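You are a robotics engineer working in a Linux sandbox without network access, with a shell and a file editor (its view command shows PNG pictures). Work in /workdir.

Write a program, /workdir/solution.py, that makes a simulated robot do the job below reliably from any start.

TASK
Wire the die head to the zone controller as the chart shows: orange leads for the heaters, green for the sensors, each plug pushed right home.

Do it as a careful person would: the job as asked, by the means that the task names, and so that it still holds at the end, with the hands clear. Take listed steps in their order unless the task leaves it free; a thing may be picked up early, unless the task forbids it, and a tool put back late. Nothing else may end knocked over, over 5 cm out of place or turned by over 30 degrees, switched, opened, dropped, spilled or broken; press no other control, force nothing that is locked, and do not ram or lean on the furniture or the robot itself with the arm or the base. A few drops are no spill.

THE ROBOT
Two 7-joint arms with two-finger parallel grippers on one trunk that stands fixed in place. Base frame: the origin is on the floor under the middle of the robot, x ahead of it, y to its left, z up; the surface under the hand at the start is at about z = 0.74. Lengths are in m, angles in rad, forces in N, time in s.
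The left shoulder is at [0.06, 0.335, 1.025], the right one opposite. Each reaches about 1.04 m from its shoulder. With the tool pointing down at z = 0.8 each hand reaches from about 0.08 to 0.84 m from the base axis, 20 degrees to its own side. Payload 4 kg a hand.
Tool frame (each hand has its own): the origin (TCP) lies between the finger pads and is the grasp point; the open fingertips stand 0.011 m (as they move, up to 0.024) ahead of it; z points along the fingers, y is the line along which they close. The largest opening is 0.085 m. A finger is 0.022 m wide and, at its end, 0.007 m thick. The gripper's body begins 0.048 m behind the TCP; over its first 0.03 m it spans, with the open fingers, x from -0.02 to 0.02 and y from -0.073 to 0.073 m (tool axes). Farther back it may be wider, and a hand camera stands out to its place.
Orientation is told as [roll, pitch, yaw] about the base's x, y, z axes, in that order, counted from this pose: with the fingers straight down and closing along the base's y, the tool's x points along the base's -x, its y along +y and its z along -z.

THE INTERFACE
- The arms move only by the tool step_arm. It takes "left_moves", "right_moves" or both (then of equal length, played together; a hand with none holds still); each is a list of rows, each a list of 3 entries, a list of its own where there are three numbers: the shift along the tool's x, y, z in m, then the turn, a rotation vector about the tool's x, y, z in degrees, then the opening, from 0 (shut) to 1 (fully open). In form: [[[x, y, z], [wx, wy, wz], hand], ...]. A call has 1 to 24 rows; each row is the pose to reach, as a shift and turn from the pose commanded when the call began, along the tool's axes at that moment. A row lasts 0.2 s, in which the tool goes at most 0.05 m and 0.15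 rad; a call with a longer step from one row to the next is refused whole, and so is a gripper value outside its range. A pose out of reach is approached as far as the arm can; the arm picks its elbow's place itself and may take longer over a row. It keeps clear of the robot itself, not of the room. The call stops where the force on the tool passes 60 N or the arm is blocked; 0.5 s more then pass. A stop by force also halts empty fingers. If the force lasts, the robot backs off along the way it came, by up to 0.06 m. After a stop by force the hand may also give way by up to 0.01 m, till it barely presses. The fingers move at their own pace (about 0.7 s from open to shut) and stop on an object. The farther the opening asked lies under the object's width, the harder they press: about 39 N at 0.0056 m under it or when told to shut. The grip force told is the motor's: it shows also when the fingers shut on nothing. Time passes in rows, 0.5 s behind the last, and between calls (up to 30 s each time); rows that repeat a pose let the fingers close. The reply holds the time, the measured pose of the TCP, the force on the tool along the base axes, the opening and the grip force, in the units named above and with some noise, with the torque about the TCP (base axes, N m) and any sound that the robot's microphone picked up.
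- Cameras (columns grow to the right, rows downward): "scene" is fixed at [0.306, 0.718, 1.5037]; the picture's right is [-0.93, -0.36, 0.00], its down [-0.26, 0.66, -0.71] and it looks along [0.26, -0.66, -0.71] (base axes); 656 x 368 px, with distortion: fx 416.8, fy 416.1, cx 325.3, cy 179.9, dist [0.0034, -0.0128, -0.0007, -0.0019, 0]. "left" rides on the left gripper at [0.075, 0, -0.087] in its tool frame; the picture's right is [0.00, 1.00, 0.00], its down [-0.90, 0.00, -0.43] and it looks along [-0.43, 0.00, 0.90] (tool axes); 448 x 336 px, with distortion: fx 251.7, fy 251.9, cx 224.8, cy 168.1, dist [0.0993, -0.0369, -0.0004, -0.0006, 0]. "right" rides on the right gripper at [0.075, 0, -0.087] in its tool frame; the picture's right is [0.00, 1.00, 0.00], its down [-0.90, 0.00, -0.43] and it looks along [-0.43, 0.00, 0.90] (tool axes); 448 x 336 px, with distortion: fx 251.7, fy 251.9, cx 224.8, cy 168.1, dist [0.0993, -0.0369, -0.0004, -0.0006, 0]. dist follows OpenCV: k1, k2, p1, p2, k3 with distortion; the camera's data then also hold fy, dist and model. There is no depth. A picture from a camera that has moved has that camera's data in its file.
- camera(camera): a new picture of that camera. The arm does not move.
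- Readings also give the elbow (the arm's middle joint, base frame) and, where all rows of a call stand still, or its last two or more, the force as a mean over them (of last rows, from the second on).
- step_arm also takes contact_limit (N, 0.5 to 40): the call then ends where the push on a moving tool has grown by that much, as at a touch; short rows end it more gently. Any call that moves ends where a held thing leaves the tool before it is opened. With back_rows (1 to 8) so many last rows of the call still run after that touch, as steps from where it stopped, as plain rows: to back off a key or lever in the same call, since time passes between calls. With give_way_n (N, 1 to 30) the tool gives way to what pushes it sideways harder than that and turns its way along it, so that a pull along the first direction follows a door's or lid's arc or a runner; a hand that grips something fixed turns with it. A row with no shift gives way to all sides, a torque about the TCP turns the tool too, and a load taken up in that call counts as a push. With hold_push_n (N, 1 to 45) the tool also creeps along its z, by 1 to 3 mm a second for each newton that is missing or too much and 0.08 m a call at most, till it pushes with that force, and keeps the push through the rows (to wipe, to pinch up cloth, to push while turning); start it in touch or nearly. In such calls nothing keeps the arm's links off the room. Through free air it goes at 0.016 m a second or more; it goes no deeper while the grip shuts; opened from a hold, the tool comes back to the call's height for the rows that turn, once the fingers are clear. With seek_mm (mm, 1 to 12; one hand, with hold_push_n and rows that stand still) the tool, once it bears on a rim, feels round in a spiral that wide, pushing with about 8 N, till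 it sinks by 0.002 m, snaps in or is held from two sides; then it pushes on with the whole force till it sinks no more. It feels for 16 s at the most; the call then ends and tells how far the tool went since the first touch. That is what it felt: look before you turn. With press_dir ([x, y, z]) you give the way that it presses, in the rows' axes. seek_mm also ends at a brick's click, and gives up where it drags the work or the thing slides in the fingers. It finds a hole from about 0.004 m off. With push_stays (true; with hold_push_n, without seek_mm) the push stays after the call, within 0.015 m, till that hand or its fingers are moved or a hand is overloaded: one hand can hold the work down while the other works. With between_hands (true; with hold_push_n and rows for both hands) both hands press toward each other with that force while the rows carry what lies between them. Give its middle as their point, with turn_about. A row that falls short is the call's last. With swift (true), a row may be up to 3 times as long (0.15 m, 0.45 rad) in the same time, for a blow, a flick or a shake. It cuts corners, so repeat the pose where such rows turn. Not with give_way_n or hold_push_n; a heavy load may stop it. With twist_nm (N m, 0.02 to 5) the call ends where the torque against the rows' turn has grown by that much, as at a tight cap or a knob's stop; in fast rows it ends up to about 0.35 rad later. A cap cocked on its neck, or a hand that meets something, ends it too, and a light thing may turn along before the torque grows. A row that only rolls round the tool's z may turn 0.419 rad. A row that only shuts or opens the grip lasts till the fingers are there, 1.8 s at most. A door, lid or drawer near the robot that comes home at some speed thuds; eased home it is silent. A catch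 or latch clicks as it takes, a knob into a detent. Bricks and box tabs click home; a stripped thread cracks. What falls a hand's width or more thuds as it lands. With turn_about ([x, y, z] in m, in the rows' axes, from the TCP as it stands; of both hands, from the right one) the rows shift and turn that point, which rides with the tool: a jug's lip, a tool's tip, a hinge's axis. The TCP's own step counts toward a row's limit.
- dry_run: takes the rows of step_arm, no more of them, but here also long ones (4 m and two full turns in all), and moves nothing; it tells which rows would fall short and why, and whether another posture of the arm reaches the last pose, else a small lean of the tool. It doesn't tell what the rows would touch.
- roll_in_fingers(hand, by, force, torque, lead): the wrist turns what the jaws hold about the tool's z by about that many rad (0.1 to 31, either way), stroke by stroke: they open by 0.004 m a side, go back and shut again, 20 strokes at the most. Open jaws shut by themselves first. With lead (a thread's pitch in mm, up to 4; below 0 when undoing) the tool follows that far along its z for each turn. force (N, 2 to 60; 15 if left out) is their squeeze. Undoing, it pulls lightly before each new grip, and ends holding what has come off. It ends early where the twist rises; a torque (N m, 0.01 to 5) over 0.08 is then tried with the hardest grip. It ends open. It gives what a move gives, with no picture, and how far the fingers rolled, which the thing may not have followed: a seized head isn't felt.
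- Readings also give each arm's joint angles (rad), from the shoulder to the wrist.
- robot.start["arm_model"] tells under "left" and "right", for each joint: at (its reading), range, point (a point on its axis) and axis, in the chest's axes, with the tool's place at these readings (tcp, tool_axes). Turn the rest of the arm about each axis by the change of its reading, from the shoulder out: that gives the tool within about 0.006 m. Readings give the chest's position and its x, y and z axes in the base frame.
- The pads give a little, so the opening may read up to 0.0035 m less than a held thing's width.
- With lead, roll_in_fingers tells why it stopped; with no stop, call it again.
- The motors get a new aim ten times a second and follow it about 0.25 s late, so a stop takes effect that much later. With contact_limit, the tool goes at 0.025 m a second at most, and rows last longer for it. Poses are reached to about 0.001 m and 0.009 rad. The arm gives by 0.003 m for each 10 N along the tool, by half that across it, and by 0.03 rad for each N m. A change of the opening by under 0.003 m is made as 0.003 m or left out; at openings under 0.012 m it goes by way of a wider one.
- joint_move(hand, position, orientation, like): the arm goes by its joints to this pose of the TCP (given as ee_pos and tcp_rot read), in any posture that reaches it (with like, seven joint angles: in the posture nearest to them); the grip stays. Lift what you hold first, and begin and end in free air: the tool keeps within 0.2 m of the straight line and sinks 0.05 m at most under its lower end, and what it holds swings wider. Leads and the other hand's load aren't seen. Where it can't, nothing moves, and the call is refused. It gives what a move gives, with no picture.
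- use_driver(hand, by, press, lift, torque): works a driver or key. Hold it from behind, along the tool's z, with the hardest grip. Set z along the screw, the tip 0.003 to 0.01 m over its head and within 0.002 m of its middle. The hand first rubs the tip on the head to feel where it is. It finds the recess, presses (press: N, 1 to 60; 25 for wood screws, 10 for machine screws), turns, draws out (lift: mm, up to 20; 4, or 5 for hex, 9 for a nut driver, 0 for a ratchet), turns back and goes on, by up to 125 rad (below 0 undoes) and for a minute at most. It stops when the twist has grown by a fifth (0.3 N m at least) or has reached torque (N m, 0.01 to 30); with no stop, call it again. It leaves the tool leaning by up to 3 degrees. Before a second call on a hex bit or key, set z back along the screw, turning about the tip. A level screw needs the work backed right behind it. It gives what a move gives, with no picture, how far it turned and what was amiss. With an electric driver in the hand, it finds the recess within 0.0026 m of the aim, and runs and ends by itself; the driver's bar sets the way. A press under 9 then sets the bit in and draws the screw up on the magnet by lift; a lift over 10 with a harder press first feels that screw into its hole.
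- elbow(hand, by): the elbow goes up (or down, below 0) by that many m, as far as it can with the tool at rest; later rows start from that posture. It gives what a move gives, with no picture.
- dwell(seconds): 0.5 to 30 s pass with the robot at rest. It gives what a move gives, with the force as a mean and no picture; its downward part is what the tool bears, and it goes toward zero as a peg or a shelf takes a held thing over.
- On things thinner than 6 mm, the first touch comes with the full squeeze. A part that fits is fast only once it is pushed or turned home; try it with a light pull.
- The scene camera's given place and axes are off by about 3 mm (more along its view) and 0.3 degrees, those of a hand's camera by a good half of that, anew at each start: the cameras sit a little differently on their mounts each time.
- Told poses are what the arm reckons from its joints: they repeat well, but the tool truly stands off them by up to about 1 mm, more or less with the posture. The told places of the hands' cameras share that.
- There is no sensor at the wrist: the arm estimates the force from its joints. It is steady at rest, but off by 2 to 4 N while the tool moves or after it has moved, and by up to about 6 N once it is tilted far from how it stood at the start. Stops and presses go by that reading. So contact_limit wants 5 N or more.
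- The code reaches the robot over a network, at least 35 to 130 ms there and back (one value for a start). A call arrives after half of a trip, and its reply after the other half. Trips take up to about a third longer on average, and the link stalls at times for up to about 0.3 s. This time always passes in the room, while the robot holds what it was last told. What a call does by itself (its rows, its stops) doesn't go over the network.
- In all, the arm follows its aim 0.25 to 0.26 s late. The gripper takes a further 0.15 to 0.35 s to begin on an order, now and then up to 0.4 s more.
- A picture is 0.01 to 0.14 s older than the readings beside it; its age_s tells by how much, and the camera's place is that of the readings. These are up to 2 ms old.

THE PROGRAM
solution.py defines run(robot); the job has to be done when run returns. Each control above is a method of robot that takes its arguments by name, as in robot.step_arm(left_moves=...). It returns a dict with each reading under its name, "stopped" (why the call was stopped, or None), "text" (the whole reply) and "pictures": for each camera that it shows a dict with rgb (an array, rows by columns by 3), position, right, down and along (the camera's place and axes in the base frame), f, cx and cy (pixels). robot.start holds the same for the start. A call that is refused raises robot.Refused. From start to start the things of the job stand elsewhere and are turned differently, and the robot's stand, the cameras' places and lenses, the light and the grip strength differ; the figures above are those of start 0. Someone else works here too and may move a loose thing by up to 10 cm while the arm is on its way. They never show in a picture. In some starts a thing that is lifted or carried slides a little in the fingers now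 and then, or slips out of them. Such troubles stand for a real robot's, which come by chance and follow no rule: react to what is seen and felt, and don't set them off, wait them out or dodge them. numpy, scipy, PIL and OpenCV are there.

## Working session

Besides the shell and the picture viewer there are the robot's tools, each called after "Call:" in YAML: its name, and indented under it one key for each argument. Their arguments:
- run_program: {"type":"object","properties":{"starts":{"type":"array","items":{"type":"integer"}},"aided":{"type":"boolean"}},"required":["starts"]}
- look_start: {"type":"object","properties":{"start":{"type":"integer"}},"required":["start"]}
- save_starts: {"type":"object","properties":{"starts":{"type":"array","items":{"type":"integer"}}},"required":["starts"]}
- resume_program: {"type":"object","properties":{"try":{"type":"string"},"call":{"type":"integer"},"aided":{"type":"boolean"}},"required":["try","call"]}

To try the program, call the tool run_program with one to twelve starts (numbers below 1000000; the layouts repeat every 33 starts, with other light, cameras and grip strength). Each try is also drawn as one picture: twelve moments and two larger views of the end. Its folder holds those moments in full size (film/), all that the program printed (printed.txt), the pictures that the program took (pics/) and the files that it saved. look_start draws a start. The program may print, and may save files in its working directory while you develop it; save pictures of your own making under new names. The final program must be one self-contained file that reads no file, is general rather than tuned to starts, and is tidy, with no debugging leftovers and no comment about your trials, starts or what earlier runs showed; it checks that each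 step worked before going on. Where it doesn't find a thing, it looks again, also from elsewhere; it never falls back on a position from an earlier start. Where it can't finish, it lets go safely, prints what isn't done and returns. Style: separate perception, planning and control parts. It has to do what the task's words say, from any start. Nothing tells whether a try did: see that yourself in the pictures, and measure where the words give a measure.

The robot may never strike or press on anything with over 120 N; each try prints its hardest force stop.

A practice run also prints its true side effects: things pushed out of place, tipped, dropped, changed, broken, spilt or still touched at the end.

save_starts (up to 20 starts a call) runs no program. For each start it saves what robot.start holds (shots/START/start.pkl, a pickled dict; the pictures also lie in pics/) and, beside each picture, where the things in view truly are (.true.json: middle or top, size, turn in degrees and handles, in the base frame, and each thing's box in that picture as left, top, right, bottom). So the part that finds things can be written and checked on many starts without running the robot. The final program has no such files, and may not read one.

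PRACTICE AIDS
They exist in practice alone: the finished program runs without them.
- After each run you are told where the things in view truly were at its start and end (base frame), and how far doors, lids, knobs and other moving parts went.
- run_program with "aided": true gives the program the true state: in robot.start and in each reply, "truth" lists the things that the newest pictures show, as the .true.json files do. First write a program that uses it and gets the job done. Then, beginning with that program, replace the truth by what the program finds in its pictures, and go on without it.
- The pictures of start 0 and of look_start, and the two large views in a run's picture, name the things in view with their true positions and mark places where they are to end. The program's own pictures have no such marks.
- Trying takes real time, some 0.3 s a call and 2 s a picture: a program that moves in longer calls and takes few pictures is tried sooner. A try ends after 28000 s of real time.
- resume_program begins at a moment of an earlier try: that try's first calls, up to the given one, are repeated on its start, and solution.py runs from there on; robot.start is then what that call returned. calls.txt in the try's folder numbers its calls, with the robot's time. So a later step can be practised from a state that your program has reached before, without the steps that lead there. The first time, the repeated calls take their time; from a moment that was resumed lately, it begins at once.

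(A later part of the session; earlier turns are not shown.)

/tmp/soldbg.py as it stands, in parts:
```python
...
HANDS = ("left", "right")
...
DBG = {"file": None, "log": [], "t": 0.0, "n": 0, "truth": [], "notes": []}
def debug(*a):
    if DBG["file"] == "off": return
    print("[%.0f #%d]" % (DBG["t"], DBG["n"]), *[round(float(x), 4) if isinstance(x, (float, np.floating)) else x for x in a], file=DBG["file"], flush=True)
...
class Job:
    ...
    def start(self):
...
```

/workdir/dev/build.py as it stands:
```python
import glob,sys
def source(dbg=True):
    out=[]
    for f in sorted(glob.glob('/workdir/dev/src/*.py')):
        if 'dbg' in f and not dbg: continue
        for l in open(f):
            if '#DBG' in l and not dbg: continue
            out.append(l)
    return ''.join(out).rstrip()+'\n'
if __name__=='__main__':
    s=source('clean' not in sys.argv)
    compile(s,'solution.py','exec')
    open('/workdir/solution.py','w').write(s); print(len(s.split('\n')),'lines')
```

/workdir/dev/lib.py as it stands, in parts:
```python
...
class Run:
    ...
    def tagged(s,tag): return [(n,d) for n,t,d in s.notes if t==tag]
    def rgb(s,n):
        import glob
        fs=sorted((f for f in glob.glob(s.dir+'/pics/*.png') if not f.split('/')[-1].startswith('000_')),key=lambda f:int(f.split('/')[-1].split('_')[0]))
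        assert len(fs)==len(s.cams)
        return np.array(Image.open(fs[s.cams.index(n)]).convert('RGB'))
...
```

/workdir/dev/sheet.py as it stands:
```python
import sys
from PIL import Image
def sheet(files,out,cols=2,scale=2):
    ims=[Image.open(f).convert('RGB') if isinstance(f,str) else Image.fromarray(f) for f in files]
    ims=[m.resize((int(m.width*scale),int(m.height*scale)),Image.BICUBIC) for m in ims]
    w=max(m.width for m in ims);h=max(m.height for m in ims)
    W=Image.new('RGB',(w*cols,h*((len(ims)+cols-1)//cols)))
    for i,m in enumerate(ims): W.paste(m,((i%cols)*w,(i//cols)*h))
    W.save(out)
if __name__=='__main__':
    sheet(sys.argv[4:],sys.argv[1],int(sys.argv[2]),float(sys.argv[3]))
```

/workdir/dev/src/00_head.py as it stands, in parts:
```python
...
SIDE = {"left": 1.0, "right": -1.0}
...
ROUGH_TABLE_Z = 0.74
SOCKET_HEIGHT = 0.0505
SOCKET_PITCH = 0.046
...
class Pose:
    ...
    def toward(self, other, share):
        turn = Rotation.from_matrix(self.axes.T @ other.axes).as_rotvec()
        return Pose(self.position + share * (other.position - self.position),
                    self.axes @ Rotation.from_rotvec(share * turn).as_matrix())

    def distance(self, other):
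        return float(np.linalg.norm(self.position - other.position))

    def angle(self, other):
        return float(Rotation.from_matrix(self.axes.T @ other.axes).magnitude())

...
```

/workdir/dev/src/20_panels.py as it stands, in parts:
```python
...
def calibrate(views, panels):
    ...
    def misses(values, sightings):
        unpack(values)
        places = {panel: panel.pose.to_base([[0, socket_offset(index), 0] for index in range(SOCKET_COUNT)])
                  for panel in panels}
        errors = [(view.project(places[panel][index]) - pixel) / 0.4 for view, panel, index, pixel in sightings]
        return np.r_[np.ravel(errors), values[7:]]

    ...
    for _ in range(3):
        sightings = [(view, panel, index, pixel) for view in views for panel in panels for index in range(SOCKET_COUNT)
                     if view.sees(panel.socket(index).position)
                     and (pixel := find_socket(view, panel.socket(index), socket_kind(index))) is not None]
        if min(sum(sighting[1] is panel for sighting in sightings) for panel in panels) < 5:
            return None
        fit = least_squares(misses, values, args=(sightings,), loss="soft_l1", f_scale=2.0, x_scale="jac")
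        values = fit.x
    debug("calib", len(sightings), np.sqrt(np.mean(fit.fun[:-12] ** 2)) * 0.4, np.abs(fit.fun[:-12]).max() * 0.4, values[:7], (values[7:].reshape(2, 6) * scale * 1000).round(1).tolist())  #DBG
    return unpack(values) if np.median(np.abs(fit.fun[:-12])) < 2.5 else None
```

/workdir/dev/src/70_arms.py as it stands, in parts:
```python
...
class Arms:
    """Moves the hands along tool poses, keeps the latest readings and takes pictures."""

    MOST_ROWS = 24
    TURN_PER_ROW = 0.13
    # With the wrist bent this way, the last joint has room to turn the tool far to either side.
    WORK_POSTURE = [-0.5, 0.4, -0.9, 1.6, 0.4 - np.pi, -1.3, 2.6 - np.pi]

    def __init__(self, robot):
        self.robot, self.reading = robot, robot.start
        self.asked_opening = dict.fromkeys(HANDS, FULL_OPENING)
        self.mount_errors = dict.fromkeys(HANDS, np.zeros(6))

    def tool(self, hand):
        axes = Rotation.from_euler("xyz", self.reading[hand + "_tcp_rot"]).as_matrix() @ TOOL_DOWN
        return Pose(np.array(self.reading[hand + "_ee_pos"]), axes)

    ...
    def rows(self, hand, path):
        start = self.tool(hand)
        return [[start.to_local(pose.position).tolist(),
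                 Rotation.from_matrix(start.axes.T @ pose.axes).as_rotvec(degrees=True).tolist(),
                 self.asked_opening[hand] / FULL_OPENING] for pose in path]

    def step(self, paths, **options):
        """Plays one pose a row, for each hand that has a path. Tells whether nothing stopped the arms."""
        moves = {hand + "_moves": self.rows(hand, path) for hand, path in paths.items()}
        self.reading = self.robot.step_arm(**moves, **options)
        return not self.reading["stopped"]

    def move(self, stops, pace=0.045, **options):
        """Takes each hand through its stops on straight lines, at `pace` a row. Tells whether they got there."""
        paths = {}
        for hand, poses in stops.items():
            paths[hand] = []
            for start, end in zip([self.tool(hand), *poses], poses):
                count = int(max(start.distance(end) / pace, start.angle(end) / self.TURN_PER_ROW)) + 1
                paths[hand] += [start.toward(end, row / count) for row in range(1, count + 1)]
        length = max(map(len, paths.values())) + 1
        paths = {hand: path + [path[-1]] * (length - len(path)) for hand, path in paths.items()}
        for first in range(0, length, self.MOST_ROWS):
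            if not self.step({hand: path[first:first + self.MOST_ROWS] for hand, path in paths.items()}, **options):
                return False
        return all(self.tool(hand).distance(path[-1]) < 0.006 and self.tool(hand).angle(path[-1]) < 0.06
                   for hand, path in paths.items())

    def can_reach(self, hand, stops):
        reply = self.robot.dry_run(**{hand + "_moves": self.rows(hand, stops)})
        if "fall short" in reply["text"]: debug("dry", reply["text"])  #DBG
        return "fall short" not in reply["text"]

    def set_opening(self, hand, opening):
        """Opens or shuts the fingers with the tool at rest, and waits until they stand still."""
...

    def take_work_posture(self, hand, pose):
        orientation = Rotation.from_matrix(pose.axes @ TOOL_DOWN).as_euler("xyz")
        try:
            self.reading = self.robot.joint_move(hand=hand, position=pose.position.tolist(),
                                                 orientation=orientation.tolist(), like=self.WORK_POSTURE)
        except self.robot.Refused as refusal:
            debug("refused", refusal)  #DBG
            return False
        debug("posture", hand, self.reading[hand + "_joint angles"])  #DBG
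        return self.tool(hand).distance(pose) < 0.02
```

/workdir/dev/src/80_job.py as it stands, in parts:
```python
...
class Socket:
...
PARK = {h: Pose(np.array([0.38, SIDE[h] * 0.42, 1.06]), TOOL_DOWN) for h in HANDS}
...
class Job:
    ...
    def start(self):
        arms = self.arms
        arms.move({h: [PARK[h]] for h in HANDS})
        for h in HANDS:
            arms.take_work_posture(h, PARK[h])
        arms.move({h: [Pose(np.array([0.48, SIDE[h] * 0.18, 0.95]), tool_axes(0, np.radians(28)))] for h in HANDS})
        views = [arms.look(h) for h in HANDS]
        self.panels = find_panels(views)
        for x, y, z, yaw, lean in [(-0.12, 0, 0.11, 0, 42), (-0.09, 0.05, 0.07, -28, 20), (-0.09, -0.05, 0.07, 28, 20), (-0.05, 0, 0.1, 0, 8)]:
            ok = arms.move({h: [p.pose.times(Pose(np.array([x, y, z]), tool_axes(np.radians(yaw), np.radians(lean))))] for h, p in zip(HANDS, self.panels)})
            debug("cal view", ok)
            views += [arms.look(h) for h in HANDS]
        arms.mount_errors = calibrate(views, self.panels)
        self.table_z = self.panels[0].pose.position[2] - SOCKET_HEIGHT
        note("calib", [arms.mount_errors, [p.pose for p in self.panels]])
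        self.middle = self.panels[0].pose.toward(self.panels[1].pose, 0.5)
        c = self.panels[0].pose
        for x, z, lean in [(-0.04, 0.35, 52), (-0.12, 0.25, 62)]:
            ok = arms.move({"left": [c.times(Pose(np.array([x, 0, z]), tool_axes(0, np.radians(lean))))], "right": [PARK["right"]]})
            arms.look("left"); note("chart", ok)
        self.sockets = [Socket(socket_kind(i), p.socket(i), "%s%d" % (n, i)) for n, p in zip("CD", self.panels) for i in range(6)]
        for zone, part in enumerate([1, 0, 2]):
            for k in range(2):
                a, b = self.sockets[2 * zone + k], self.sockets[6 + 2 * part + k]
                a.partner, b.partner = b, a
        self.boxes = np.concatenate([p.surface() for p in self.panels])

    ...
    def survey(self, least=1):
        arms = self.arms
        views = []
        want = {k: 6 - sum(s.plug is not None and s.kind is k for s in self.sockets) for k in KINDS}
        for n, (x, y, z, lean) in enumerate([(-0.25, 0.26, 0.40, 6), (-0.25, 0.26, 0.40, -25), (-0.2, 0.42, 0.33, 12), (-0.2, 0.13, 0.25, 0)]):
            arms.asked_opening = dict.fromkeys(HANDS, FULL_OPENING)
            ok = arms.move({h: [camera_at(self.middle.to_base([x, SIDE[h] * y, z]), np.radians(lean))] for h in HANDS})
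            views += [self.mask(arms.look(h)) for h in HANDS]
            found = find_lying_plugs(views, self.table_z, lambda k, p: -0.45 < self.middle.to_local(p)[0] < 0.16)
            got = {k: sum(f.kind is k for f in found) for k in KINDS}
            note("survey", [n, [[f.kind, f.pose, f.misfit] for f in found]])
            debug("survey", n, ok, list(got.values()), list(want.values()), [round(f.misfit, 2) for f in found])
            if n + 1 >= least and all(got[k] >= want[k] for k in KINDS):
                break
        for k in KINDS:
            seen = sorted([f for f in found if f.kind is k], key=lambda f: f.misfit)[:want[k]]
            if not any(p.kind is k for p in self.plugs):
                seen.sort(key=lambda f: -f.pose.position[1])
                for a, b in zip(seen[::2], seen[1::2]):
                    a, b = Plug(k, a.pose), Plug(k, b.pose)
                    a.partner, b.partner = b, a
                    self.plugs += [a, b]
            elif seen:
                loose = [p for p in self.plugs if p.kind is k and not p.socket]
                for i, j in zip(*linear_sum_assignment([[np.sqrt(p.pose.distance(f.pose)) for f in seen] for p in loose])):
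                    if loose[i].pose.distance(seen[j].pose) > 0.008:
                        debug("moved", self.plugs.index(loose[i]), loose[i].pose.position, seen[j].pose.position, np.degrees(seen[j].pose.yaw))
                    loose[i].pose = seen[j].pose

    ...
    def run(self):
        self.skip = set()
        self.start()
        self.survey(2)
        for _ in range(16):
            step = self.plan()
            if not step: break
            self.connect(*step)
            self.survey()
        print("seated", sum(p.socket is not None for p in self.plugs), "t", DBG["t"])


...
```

```bash
cd /workdir; cat > /tmp/c.py <<'E'
import sys; sys.path.insert(0,'/workdir/dev')
from lib import *
R=Run(sys.argv[1]); a,b=int(sys.argv[2]),int(sys.argv[3])
for n,name,kw,e in R.log:
    if a<=n<=b and name!='camera':
        hs=[h for h in HANDS if h+'_moves' in kw] or [kw.get('hand')]
        print(n,name,e.get('t'),{k:(len(v) if 'moves' in k else v) for k,v in kw.items() if k not in('press_dir','like')},e.get('stopped'))
        for h in hs:
            if h and h+'_ee_pos' in e: print('    ',h,e[h+'_ee_pos'],np.degrees(e[h+'_tcp_rot']).round(1),e[h+'_joint angles'],e[h+'_force'],e[h+'_width'])
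        if len(sys.argv)>4: print(e['text'][:int(sys.argv[4])])
E
python3 /tmp/c.py 007_start1 44 51; python3 /tmp/c.py 007_start1 47 47 2500 | tail -22;  python3 /tmp/c.py 007_start13 1 3; python3 /tmp/c.py 007_start13 126 128 400
```

```text
44 step_arm 76.8 {'left_moves': 7, 'right_moves': 7} None
     left [0.4959, 0.3073, 1.1117] [ 0.1 -6.   0.1] [0.972, 0.466, 1.475, 1.435, -0.51, 1.555, -2.693] [-0.2, 0.0, -1.3] 0.0853
     right [0.4982, -0.2129, 1.1125] [-0.1 -6.1  0.3] [-0.374, 0.422, -1.042, 1.323, -2.717, -1.508, -0.614] [-0.4, 0.2, -0.7] 0.0848
47 step_arm 80.1 {'left_moves': 11, 'right_moves': 11} None
     left [0.4581, 0.1324, 0.9647] [  0.3 -13.6  34. ] [1.241, 1.466, 2.337, 1.768, -1.271, 2.049, -3.058] [0.2, -0.8, 1.6] 0.0393
     right [0.3792, -0.4193, 1.0599] [ 0.1  0.2 -0.3] [-1.274, 0.201, -1.178, 1.723, -2.953, -1.349, 0.056] [0.0, 0.8, -1.1] 0.0848
49 step_arm 81.1 {'left_moves': 5} None
     left [0.4576, 0.1324, 0.9538] [  0.3 -13.4  34. ] [1.246, 1.484, 2.323, 1.787, -1.281, 2.039, -3.058] [-0.6, -0.8, 2.0] 0.0393
50 step_arm 82.4 {'left_moves': 24, 'contact_limit': 8} None
     left [0.4576, 0.1324, 0.9396] [  0.3 -13.4  34.5] [1.239, 1.525, 2.328, 1.812, -1.312, 2.053, -3.061] [-0.2, -1.6, 2.1] 0.0393
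t: 80.1
left_ee_pos: [0.4581, 0.1324, 0.9647]
left_tcp_rot: [0.005, -0.237, 0.593]
left_force: [0.2, -0.8, 1.6]
left_wrist_torque: [0.07, 0.08, 0.06]
left_width: 0.0393
left_finger_force: 0.0
left_joint angles: [1.241, 1.466, 2.337, 1.768, -1.271, 2.049, -3.058]
left_elbow: [0.2109, -0.061, 1.0639]
left hand out of reach, approached as far as the arm can: row 6 (row 6: joint 6, 7 at its end (1 is at the shoulder); short by 0.007 m and 0.017 rad)
right_ee_pos: [0.3792, -0.4193, 1.0599]
right_tcp_rot: [0.002, 0.004, -0.005]
right_force: [0.0, 0.8, -1.1]
right_wrist_torque: [-0.16, 0.17, 0.01]
right_width: 0.0848
right_finger_force: 0.0
right_joint angles: [-1.274, 0.201, -1.178, 1.723, -2.953, -1.349, 0.056]
right_elbow: [0.074, -0.407, 1.4381]
left joints allow a turn about the tool's z of: [6.283, 0.0]
right joints allow a turn about the tool's z of: [3.142, -4.014]
chest position: [-0.0001, 0.0, 1.0248]
chest axes: [[1.0, -0.0001, 0.0], [0.0001, 1.0, 0.0], [0.0, 0.0, 1.0]]
1 step_arm 3.3 {'left_moves': 8, 'right_moves': 8} None
     left [0.3804, 0.4202, 1.0596] [0.1 0.1 0. ] [1.88, -0.897, 1.086, 1.772, 0.791, 1.808, 2.361] [0.0, 0.0, -0.4] 0.0852
     right [0.3799, -0.4195, 1.06] [ 0.1 -0.1  0. ] [-1.382, 0.307, -1.41, 1.723, 0.307, 1.377, 3.061] [-1.7, 2.4, -0.3] 0.0852
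2 joint_move 20.4 {'hand': 'right', 'position': [0.38, -0.42, 1.06], 'orientation': [0.0, 0.0, 0.0]} None
     right [0.3799, -0.4201, 1.0597] [-0.1 -0.2  0. ] [-1.121, 0.138, -0.951, 1.728, -3.025, -1.33, 0.147] [-0.6, 2.1, 0.3] 0.0852
3 step_arm 22.9 {'left_moves': 8, 'right_moves': 8} None
     left [0.4794, 0.1792, 0.951] [  0.  -28.2  -0.1] [2.569, -0.688, 1.574, 2.152, 1.326, 1.101, 1.506] [-0.2, 1.6, -0.1] 0.0852
     right [0.48, -0.1795, 0.9506] [  0.  -27.9   0.2] [0.037, 0.243, -0.548, 2.105, -2.351, -0.532, -1.176] [-1.7, 0.3, -1.6] 0.0852
127 step_arm 178.1 {'left_moves': 15} None
     left [0.5793, 0.0548, 0.8709] [ -0.3 -27.9   7.5] [3.061, -1.264, 1.587, 1.73, 1.747, 1.604, 1.367] [-0.2, 1.7, 0.1] 0.0256
t: 178.1
left_ee_pos: [0.5793, 0.0548, 0.8709]
left_tcp_rot: [-0.005, -0.487, 0.131]
left_force: [-0.2, 1.7, 0.1]
left_wrist_torque: [-0.29, 0.08, 0.02]
left_width: 0.0256
left_finger_force: 27.0
left_joint angles: [3.061, -1.264, 1.587, 1.73, 1.747, 1.604, 1.367]
left_elbow: [0.4591, 0.3501, 1.1582]
left hand out of reach, approached as far as the arm can: row 10 (row 10: joint 1 at its end (1 is
```

```bash
cd /workdir; grep -h -e posture -e refused runs/007_start*/dbg.txt; python3 /tmp/c.py 007_start1 1 3;  python3 /tmp/c.py 007_start10 1 3; cat dev/kin0.py; python3 - <<'E'
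import pickle
st=pickle.load(open('/workdir/shots/0/start.pkl','rb'))
m=st['arm_model']
print(type(m), m.keys())
for h in m:
    print(h, m[h] if not isinstance(m[h],dict) else {k:v for k,v in m[h].items()})
E
```

```text
[14 #2] posture left [-1.141, 0.141, -0.977, 1.728, -3.018, -1.332, 0.143]
[27 #3] posture right [-1.138, 0.145, -0.977, 1.726, -3.018, -1.333, 0.14]
[15 #2] posture left [-1.136, 0.141, -0.974, 1.728, -3.018, -1.332, 0.136]
[28 #3] posture right [-1.129, 0.136, -0.96, 1.73, -3.025, -1.33, 0.148]
[22 #2] posture left [-1.131, 0.138, -0.962, 1.73, -3.025, -1.33, 0.148]
[38 #3] posture right [-1.127, 0.138, -0.96, 1.73, -3.023, -1.332, 0.143]
[3 #1] refused it found no way there; nothing moved
[20 #2] posture right [-1.121, 0.138, -0.951, 1.728, -3.025, -1.33, 0.147]
1 step_arm 3.8 {'left_moves': 9, 'right_moves': 9} None
     left [0.3803, 0.4203, 1.0597] [0.  0.1 0.1] [-1.374, 0.314, -1.408, 1.719, 0.314, 1.382, 3.053] [-1.3, 0.6, -0.6] 0.0853
     right [0.3804, -0.4199, 1.0597] [ 0.1 -0.1  0. ] [-1.382, 0.312, -1.414, 1.721, 0.312, 1.379, 3.058] [-0.2, 0.2, -0.4] 0.0853
2 joint_move 14.7 {'hand': 'left', 'position': [0.38, 0.42, 1.06], 'orientation': [0.0, 0.0, 0.0]} None
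     left [0.3799, 0.4203, 1.0598] [ 0.2 -0.2  0.1] [-1.136, 0.141, -0.974, 1.728, -3.018, -1.332, 0.136] [-1.3, -2.1, -0.8] 0.0853
3 joint_move 27.7 {'hand': 'right', 'position': [0.38, -0.42, 1.06], 'orientation': [0.0, 0.0, 0.0]} None
     right [0.3802, -0.42, 1.0599] [-0.1 -0.3  0.2] [-1.129, 0.136, -0.96, 1.73, -3.025, -1.33, 0.148] [-0.5, -0.4, -0.2] 0.0853
1 step_arm 5.2 {'left_moves': 8, 'right_moves': 8} None
     left [0.3794, 0.4201, 1.06] [-0.1  0.  -0.1] [-1.388, 0.311, -1.417, 1.723, 0.311, 1.379, 3.06] [0.7, -1.0, 0.0] 0.0851
     right [0.3803, -0.4198, 1.0599] [0.1 0.  0.1] [-1.279, 0.75, -1.873, 1.721, 0.712, 1.662, 2.529] [-0.4, 0.3, 0.4] 0.0851
2 joint_move 22.2 {'hand': 'left', 'position': [0.38, 0.42, 1.06], 'orientation': [0.0, 0.0, 0.0]} None
     left [0.38, 0.4201, 1.0594] [ 0.  -0.2 -0.1] [-1.131, 0.138, -0.962, 1.73, -3.025, -1.33, 0.148] [-0.1, -0.2, -0.1] 0.0851
3 joint_move 37.7 {'hand': 'right', 'position': [0.38, -0.42, 1.06], 'orientation': [0.0, 0.0, 0.0]} None
     right [0.3796, -0.4199, 1.0601] [-0.2 -0.2  0. ] [-1.127, 0.138, -0.96, 1.73, -3.023, -1.332, 0.143] [0.5, 0.1, 0.8] 0.0851
import numpy as np, pickle
from scipy.spatial.transform import Rotation as Rot
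from scipy.optimize import least_squares
np.set_printoptions(precision=2,suppress=True,linewidth=200)
R0=np.diag([-1.,1,-1])
def ori(yaw=0,lean=0): return Rot.from_euler('xyz',[0,-lean,yaw],degrees=True).as_matrix()@R0
S=pickle.load(open('/workdir/shots/0/start.pkl','rb'))
def fk(h,q):
    m=S['arm_model'][h]; R=np.eye(3); t=np.zeros(3); pts=[]
    for a,p,ax,qq in zip(m['at'],m['point'],m['axis'],q):
        p=np.array(p); pts.append(R@p+t+[0,0,1.0248])
        Ri=Rot.from_rotvec(np.array(ax)/np.linalg.norm(ax)*(qq-a)).as_matrix()
        t=R@(p-Ri@p)+t; R=R@Ri
    return R@m['tcp']+t+[0,0,1.0248],R@np.array(m['tool_axes']).T,np.array(pts)
def ik(h,p,R,q0,j3=None):
    def f(q):
        a,b,_=fk(h,q); r=np.r_[(a-p)*3,Rot.from_matrix(b@R.T).as_rotvec(),0.002*(q-q0)]
        return np.r_[r,(q[2]-j3)] if j3 is not None else r
    r=least_squares(f,np.array(q0,float)); return r.x,np.linalg.norm(r.fun[:6])
if __name__=='__main__':
    q0=np.array([0,0.7,-0.5,1.5,0.5,0.9,2.4])
    for p,yaw in [((0.70,0.567,0.77),-33),((0.70,0.567,0.77),30),((0.60,0.35,0.77),-33),((0.6,0.35,0.77),90),((0.6,0.35,0.77),-90),((0.45,0.3,0.77),0),((0.45,0.0,0.77),-30),((0.45,0.0,0.77),60),((0.64,0.225,0.81),0),((0.64,-0.1,0.81),0),((0.58,0.39,0.81),-8)]:
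        print(p,yaw)
        for j3 in (0,-0.5,-1.0,-1.5):
            q,e=ik('left',np.array(p),ori(yaw,15),q0,j3); print('    ',q,round(e,3),fk('left',q)[2][3])
<class 'dict'> dict_keys(['left', 'right'])
left {'at': [0.00209, 0.2426, -0.53878, 1.34146, 0.12374, 1.59069, 2.61538], 'range': [[-3.05433, 3.05433], [-2.19911, 2.19911], [-3.05433, 3.05433], [0.03491, 2.53073], [-3.05433, 3.05433], [-2.04204, 2.04204], [-3.05433, 3.05433]], 'point': [[0.06, 0.33, -0.1284], [0.06, 0.3354, 0.0], [0.1106, 0.3416, 0.2042], [0.1579, 0.3361, 0.4092], [0.335, 0.2261, 0.4141], [0.4266, 0.1728, 0.4163], [0.4265, 0.1727, 0.2488]], 'axis': [[0.0, 0.0, -1.0], [0.0021, 1.0, 0.0], [0.2402, -0.0005, 0.9707], [0.4998, 0.8573, -0.1233], [0.865, -0.5014, 0.0199], [0.5015, 0.8652, 0.0001], [0.0, 0.0001, -1.0]], 'slides': [False, False, False, False, False, False, False], 'tcp': [0.4265, 0.1727, 0.1068], 'tool_axes': [[-1.0, -0.0009, 0.0], [-0.0009, 1.0, 0.0001], [0.0, 0.0001, -1.0]]}
right {'at': [-0.07871, 0.32812, -0.72361, 1.47707, 0.21572, 1.41913, 2.49093], 'range': [[-3.05433, 3.05433], [-2.19911, 2.19911], [-3.05433, 3.05433], [0.03491, 2.53073], [-3.05433, 3.05433], [-2.04204, 2.04204], [-3.05433, 3.05433]], 'point': [[0.06, -0.33, -0.1284], [0.0596, -0.3354, 0.0], [0.1267, -0.347, 0.1991], [0.1907, -0.3473, 0.3997], [0.3509, -0.2173, 0.3693], [0.4341, -0.1537, 0.3532], [0.4337, -0.1534, 0.1858]], 'axis': [[0.0, 0.0, 1.0], [0.0786, 0.9969, 0.0], [-0.3213, 0.0253, -0.9466], [-0.5658, 0.7964, 0.2134], [-0.786, -0.5992, 0.152], [-0.606, 0.7955, 0.0019], [0.0018, -0.0009, 1.0]], 'slides': [False, False, False, False, False, False, False], 'tcp': [0.4334, -0.1533, 0.0437], 'tool_axes': [[-1.0, -0.0005, 0.0018], [-0.0004, 1.0, 0.0009], [-0.0018, 0.0009, -1.0]]}
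```

```bash
cd /workdir; python3 /tmp/c.py 007_start1 4 31 | grep left | grep -v step_arm;  python3 /tmp/c.py 007_start0 18 31 | grep left | grep -v step_arm; python3 - <<'E'
import sys; sys.path.insert(0,'/workdir/dev')
from lib import *
ims=[]
for s in (0,1,10,13):
    R=Run('007_start%d'%s)
    ims+=[R.rgb(n)[::-1,::-1] for n,d in R.tagged('chart')]+[R.rgb(R.cams[2])[::-1,::-1],R.rgb(R.cams[3])[::-1,::-1]]
sheet(ims,'v/a.png',4,0.85)
E
```

```text
     left [0.4786, 0.1794, 0.9507] [ -0.2 -27.7  -0.2] [0.033, 0.239, -0.548, 2.107, -2.365, -0.527, -1.162] [-0.9, -0.6, 0.6] 0.0853
     left [0.551, 0.212, 0.9011] [  0.1 -42.2  -1.3] [0.113, 0.431, -0.34, 2.269, -0.984, -0.452, -2.416] [-3.2, -0.3, -0.1] 0.0853
     left [0.5809, 0.2615, 0.8601] [ -0.1 -20.1 -29.6] [0.25, 0.555, 0.311, 1.873, -0.703, 0.527, -2.054] [-1.1, -0.1, 2.0] 0.0853
     left [0.5789, 0.1609, 0.8612] [  0.3 -19.9  26.5] [1.211, 1.302, 1.705, 1.719, -1.306, 1.312, -3.063] [-1.1, -1.7, -0.6] 0.0853
     left [0.62, 0.2111, 0.89] [-0.4 -8.2 -1.4] [0.881, 1.138, 1.55, 1.475, -1.227, 1.482, -2.519] [-2.2, -1.2, -2.1] 0.0853
     left [0.6225, 0.2069, 1.1411] [  0.4 -51.7  -0.6] [1.351, 0.923, 2.059, 1.841, -1.433, 1.112, -2.306] [-3.3, -0.2, -0.3] 0.0853
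     left [0.5431, 0.2079, 1.0398] [ -0.1 -62.5   0.2] [1.525, 1.129, 2.056, 2.414, -1.958, 1.038, -1.833] [-1.2, -1.1, -0.5] 0.0853
     left [0.4969, 0.3075, 1.1123] [ 0.3 -6.   0.2] [0.969, 0.663, 1.765, 1.431, -0.731, 1.714, -2.487] [-0.8, -0.5, -0.3] 0.0853
     left [0.4441, 0.3067, 1.0803] [-0.3 25.3 -0.3] [0.632, 0.723, 1.264, 1.197, -0.469, 2.049, -2.609] [2.5, 0.3, 1.5] 0.0853
     left [0.3805, 0.4211, 1.0607] [ 0.2  0.  -0.2] [1.018, 0.278, 1.634, 1.773, -0.278, 1.389, -2.47] [-0.5, 0.8, 2.4] 0.0853
     left [0.6252, 0.1105, 1.1396] [  0.4 -52.   -0.6] [0.094, 0.284, -0.651, 1.674, -2.021, -0.757, -1.328] [0.8, -0.4, 3.3] 0.0852
     left [0.5438, 0.1107, 1.04] [ -0.5 -62.1   0.4] [0.278, 0.333, -0.648, 2.196, -1.283, -0.93, -2.328] [2.6, -1.6, 4.7] 0.0852
     left [0.4979, 0.2115, 1.1118] [ 0.1 -5.8  0. ] [-0.368, 0.424, -1.037, 1.321, -2.719, -1.511, -0.621] [1.2, -1.0, 3.5] 0.0852
     left [0.4461, 0.2119, 1.08] [-0.1 25.   0.1] [-0.211, 0.703, -0.96, 1.089, -2.845, -1.95, -0.656] [1.1, -1.5, 3.4] 0.0852
     left [0.3792, 0.4196, 1.0592] [0.2 0.2 0. ] [-1.283, 0.206, -1.197, 1.724, -2.943, -1.349, 0.049] [-0.2, -0.2, 2.7] 0.0852
```

View /workdir/v/a.png

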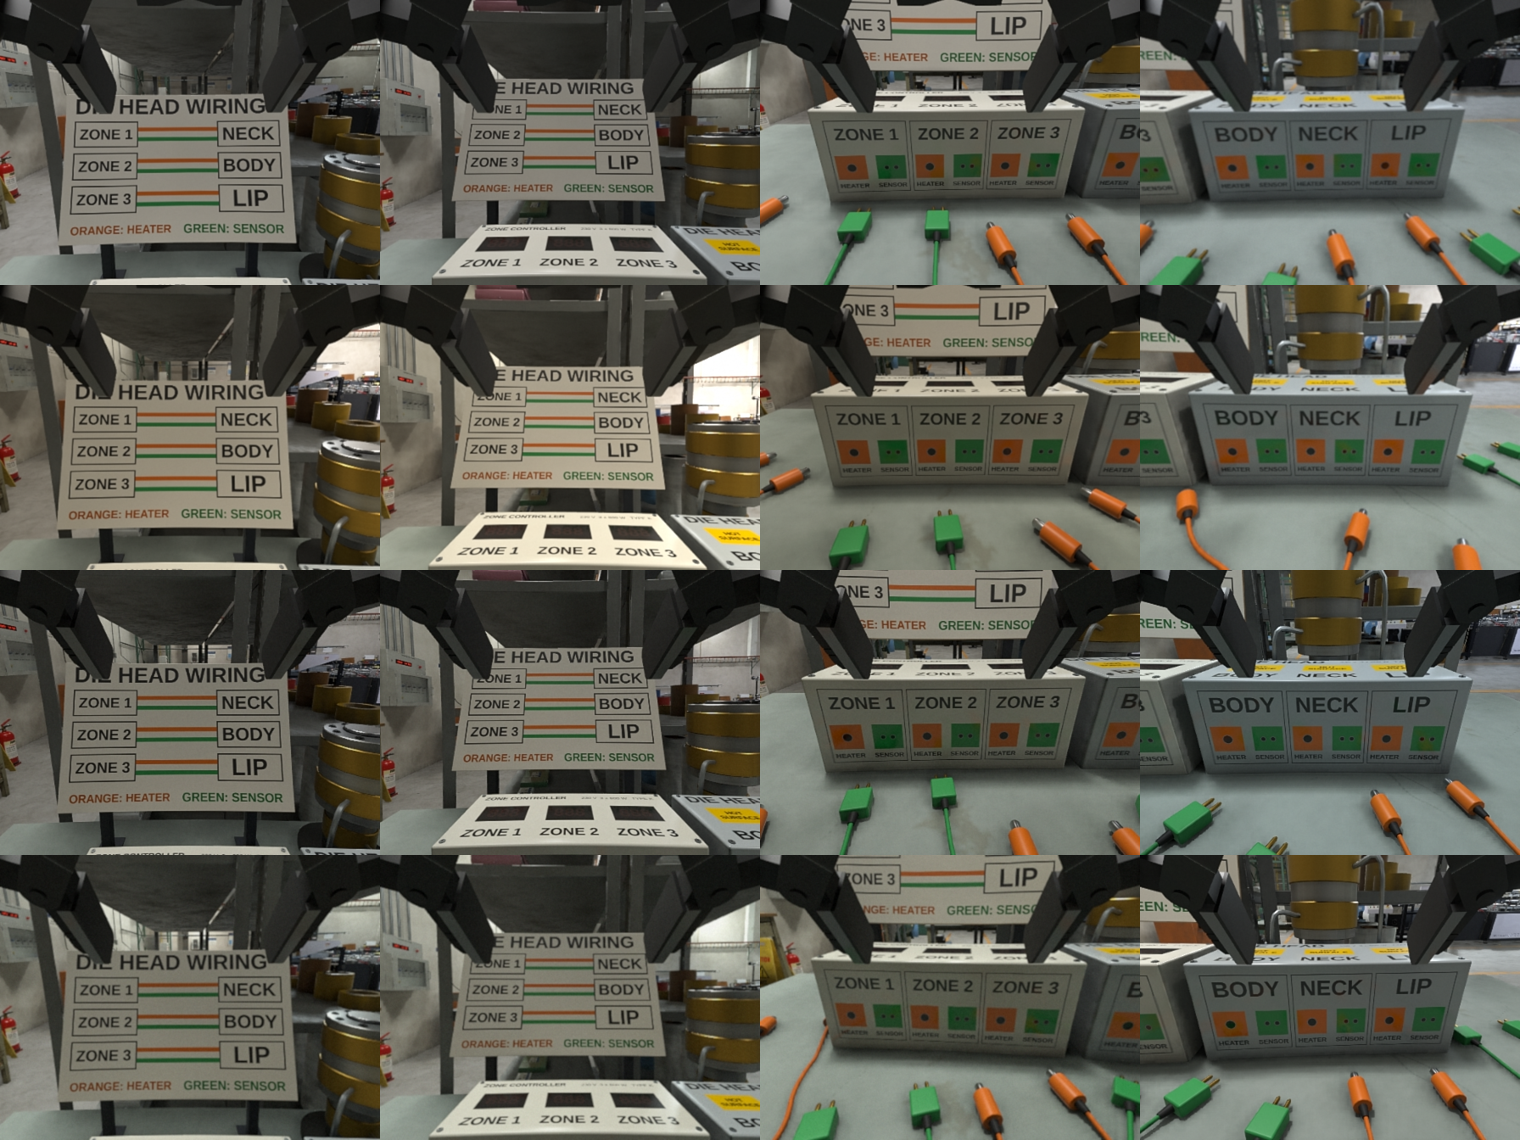

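```bash
cd /workdir; cat > /tmp/h.py <<'E'
import sys; sys.path.insert(0,'/workdir/dev')
from lib import *
ims=[]
for name,ns in [('007_start0',[92,97,99,176,178,183]),('007_start10',[156,161,163,198,200,205]),('007_start13',[121,126,128,70,72,77])]:
    R=Run(name)
    for n in ns:
        n=min(R.cams,key=lambda c:abs(c-n))
        im=R.rgb(n)[110:290,134:314].copy(); im=np.clip(im*1.4,0,255).astype(np.uint8); cv2.putText(im,str(n),(3,14),0,.5,(255,255,0)); ims.append(im)
sheet(ims,'v/a.png',6,1.45)
E
python3 /tmp/h.py; python3 - <<'E'
import json,glob
for s in range(20):
    P={}
    for f in glob.glob(f'/workdir/shots/{s}/pics/*.true.json'):
        d=json.load(open(f)); T=d if isinstance(d,list) else d.get('things',d)
        for t in T:
            if 'plug' in t['name']: P[tuple(t['centre'])]=t
    print(s,len(P),end='; ')
E
```

```text
0 10; 1 10; 2 10; 3 10; 4 10; 5 10; 6 10; 7 10; 8 10; 9 10; 10 10; 11 10; 12 10; 13 10; 14 10; 15 10; 16 10; 17 10; 18 10; 19 10; 
```

View /workdir/v/a.png

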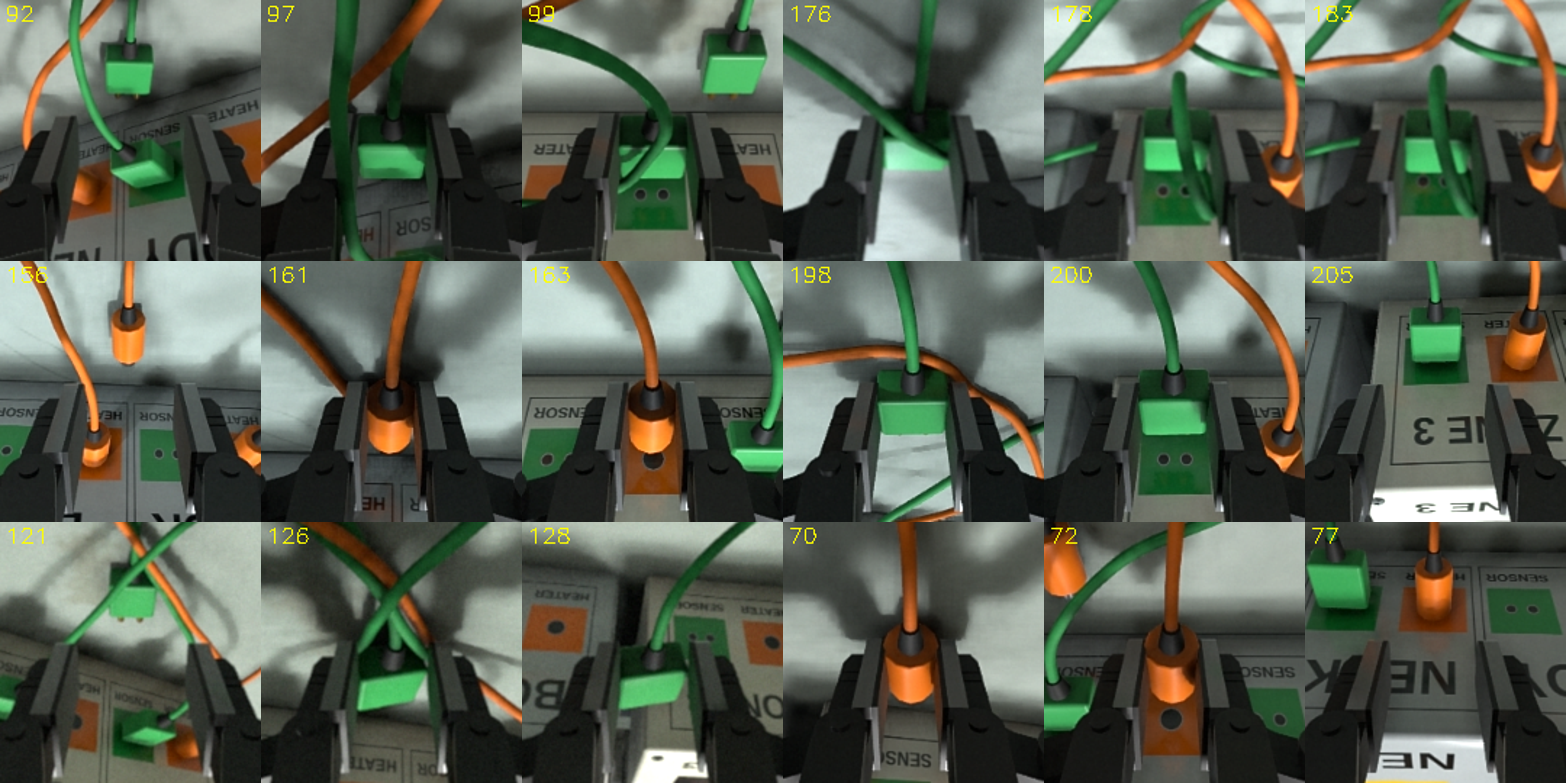

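```bash
cd /workdir; python3 - <<'E'
import sys; sys.path.insert(0,'/workdir/dev')
from lib import *
R=Run('007_start13')
for n,name,kw,e in R.log:
    if 127<=n<=138 and name!='camera':
        print(n,e['t'],e['left_ee_pos'],np.round(kw['left_moves'][-1][0],3),[l for l in e['text'].split('\n') if 'reach' in l or 'command' in l])
print(R.reply[127].keys())
R=Run('007_start1')
for n,name,kw,e in R.log:
    if 47<=n<=51 and name!='camera':
        print(n,e['t'],e['left_ee_pos'],np.round(kw['left_moves'][-1][0],3),[l for l in e['text'].split('\n') if 'reach' in l or 'command' in l])
R=Run('007_start10'); print(R.reply[202]['text'])
for s in range(20):
    st=pickle.load(open(f'/workdir/shots/{s}/start.pkl','rb'))
    if abs(st['right_joint angles'][0])>0.6 or st['right_joint angles'][6]<0 or st['right_joint angles'][1]<0: print(s,np.round(st['right_joint angles'],1))
E
```

```text
127 178.1 [0.5793, 0.0548, 0.8709] [ 0.035 -0.249 -0.066] ['left hand out of reach, approached as far as the arm can: row 10 (row 10: joint 1 at its end (1 is at the shoulder); short by 0.03 m and 0.035 rad)']
129 179.0 [0.5806, 0.0542, 0.871] [-0.003 -0.1    0.065] ['left hand out of reach, approached as far as the arm can: row 1 (row 1: joint 1 at its end (1 is at the shoulder); short by 0.019 m and 0.017 rad)']
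130 179.8 [0.5805, 0.0543, 0.8699] [-0.002 -0.099  0.064] ['left hand out of reach, approached as far as the arm can: row 1 (row 1: joint 1 at its end (1 is at the shoulder); short by 0.039 m and 0.052 rad)']
131 185.5 [0.6281, 0.0522, 0.8711] [0. 0. 0.] ['left hand out of reach, approached as far as the arm can: row 3 (row 3: joint 1 at its end (1 is at the shoulder); short by 0.0 m and 0.0 rad)', 'stopped in row 3 (left hand): it sank and bears again, or is held from two sides; the commanded pose is now the measured one']
132 186.3 [0.6281, 0.0521, 0.8711] [ 0.059 -0.088  0.034] ['left hand out of reach, approached as far as the arm can: row 1 (row 1: joint 1 at its end (1 is at the shoulder); short by 0.037 m and 0.052 rad)']
134 187.2 [0.6281, 0.0521, 0.8711] [ 0.123 -0.082  0.054] ['left hand out of reach, approached as far as the arm can: row 1 (row 1: joint 1 at its end (1 is at the shoulder); short by 0.02 m and 0.017 rad)']
135 188.4 [0.6289, 0.0523, 0.8712] [0. 0. 0.] []
136 189.6 [0.6086, 0.0516, 0.9164] [ 0.   -0.   -0.06] ['left hand out of reach, approached as far as the arm can: row 3 (row 3: joint 1 at its end (1 is at the shoulder); short by 0.011 m and 0.0 rad)']
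138 190.8 [0.6059, 0.0524, 0.9728] [-0.033 -0.002 -0.083] ['left hand out of reach, approached as far as the arm can: row 2 (row 2: joint 1 at its end (1 is at the shoulder); short by 0.034 m and 0.0 rad)']
dict_keys(['stopped', 'text', 't', 'left_ee_pos', 'left_tcp_rot', 'left_force', 'left_wrist_torque', 'left_width', 'left_finger_force', 'left_joint angles', 'left_elbow', 'left hand out of reach, approached as far as the arm can', 'right_ee_pos', 'right_tcp_rot', 'right_force', 'right_wrist_torque', 'right_width', 'right_finger_force', 'right_joint angles', 'right_elbow', "left joints allow a turn about the tool's z of", 'chest position', 'chest axes'])
47 80.1 [0.4581, 0.1324, 0.9647] [ 0.074 -0.21   0.27 ] ['left hand out of reach, approached as far as the arm can: row 6 (row 6: joint 6, 7 at its end (1 is at the shoulder); short by 0.007 m and 0.017 rad)']
49 81.1 [0.4576, 0.1324, 0.9538] [ 0.054 -0.025  0.16 ] ['left hand out of reach, approached as far as the arm can: row 1 (row 1: joint 6, 7 at its end (1 is at the shoulder); short by 0.032 m and 0.035 rad)']
50 82.4 [0.4576, 0.1324, 0.9396] [ 0.032 -0.016  0.113] ['left hand out of reach, approached as far as the arm can: row 4 (row 4: joint 6, 7 at its end (1 is at the shoulder); short by 0.006 m and 0.017 rad)']
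t: 293.2
left_ee_pos: [0.3812, 0.4205, 1.0587]
left_tcp_rot: [-0.005, -0.005, -0.003]
left_force: [1.0, 1.3, -0.9]
left_mean force: [1.13, 1.22, -1.09]
left_wrist_torque: [-0.39, 0.07, 0.03]
left_width: 0.0851
left_finger_force: 0.0
left_joint angles: [-0.946, 0.112, -0.735, 1.731, -3.072, -1.323, 0.201]
left_elbow: [0.0789, 0.369, 1.4429]
right_ee_pos: [0.683, -0.0042, 0.814]
right_tcp_rot: [0.017, -0.435, -0.028]
right_force: [-8.8, -1.6, 7.2]
right_mean force: [-8.63, 2.5, 2.03]
right_wrist_torque: [-0.3, 0.27, -0.05]
right_width: 0.0248
right_finger_force: 42.0
right_joint angles: [0.391, 0.963, -0.382, 1.264, -2.288, -0.735, -1.173]
right_elbow: [0.3809, -0.204, 1.2669]
right joints allow a turn about the tool's z of: [2.269, -4.363]
the right tool went since the first touch: [0.0048, 0.0005, 0.0015]
chest position: [-0.0003, 0.0001, 1.0249]
chest axes: [[1.0, 0.0, 0.0004], [0.0, 1.0, 0.0], [-0.0004, 0.0, 1.0]]
4 [ 0.7  0.3 -0.1  1.4  0.   1.4  2.4]
5 [-0.8  0.3 -1.4  1.6  0.3  1.5  2.5]
8 [ 2.2 -0.5  1.3  1.6  0.5  1.7  2.3]
```

```bash
cd /workdir; python3 - <<'E'
s=open('dev/src/70_arms.py').read()
a=s.index('    def step(self'); b=s.index('    def can_reach')
s=s[:a]+'''    def step(self, paths, **options):
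        """Plays one pose a row, for each hand that has a path. Tells whether nothing stopped the arms."""
        moves = {hand + "_moves": self.rows(hand, path) for hand, path in paths.items()}
        self.reading = self.robot.step_arm(**moves, **options)
        if "out of reach" in self.reading["text"]: debug("  ~", [l[:5] + l[54:] for l in self.reading["text"].split("\\n") if "out of reach" in l])  #DBG
        return not self.reading["stopped"]

    def move(self, stops, pace=0.045, **options):
        """Takes each hand through its stops on straight lines, at `pace` a row. Tells whether they got there."""
        paths = {}
        for hand, poses in stops.items():
            paths[hand] = []
            for start, end in zip([self.tool(hand), *poses], poses):
                count = int(max(start.distance(end) / pace, start.angle(end) / self.TURN_PER_ROW)) + 1
                paths[hand] += [start.toward(end, row / count) for row in range(1, count + 1)]
        length = max(map(len, paths.values())) + 1
        paths = {hand: path + [path[-1]] * (length - len(path)) for hand, path in paths.items()}
        for first in range(0, length, self.MOST_ROWS):
            part = {hand: path[first:first + self.MOST_ROWS] for hand, path in paths.items()}
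            if not self.step(part, **options) or not all(self.is_at(hand, path[-1]) for hand, path in part.items()):
                return False
        return True

    def is_at(self, hand, pose):
        return self.tool(hand).distance(pose) < 0.004 and self.tool(hand).angle(pose) < 0.02

'''+s[b:]
a=s.index('    def take_work_posture')
s=s[:a]+'''    def in_work_posture(self, hand):
        angles = self.reading[hand + "_joint angles"]
        return abs(angles[0]) < 1.7 and angles[4] < 0 and angles[5] < 0

    def take_work_posture(self, hand):
        """Changes the arm's posture in free air, in two goes where it finds no way in one."""
        for postures in ([self.WORK_POSTURE], [self.PLAIN_POSTURE, self.WORK_POSTURE]):
            for place in ([0.38, 0.42, 1.06], [0.42, 0.3, 1.1]):
                for posture in postures:
                    if self.in_work_posture(hand):
                        return
                    try:
                        self.reading = self.robot.joint_move(hand=hand, orientation=[0.0, 0.0, 0.0], like=posture,
                                                             position=[place[0], SIDE[hand] * place[1], place[2]])
                        debug("posture", hand, place, posture[5], self.reading[hand + "_joint angles"])  #DBG
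                    except self.robot.Refused as refusal:
                        debug("refused", hand, place, posture[5], refusal, self.reading[hand + "_joint angles"])  #DBG
                        break


'''
s=s.replace("    # With the wrist","    PLAIN_POSTURE = [-0.5, 0.4, -0.9, 1.6, 0.4, 1.3, 2.6]\n    # With the wrist")
open('dev/src/70_arms.py','w').write(s)
s=open('dev/src/20_panels.py').read()
s=s.replace("return np.r_[np.ravel(errors), values[7:]]","return np.r_[np.ravel(errors), values[7:], (values[6] - ROUGH_TABLE_Z - SOCKET_HEIGHT) / 0.002]").replace("fun[:-12]","fun[:-13]")
open('dev/src/20_panels.py','w').write(s)
s=open('dev/src/00_head.py').read().replace("SOCKET_HEIGHT = 0.0505","SOCKET_HEIGHT = 0.0503")
open('dev/src/00_head.py','w').write(s)
s=open('dev/src/80_job.py').read()
s=s.replace('''        arms.move({h: [PARK[h]] for h in HANDS})
        for h in HANDS:
            arms.take_work_posture(h, PARK[h])
''','')
s=s.replace('''        self.sockets = [Socket(''','''        arms.move({h: [PARK[h]] for h in HANDS})
        for h in HANDS:
            arms.take_work_posture(h)
        self.sockets = [Socket(''').replace("[(-0.04, 0.35, 52), (-0.12, 0.25, 62)]","[(-0.04, 0.35, 52)]")
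s=s.replace("        self.survey(2)\n","        self.survey(3)\n        return\n").replace("[round(f.misfit, 2) for f in found]","np.round([f.misfit for f in found], 2)")
open('dev/src/80_job.py','w').write(s)
E
python3 dev/build.py
```

```text
834 lines
```

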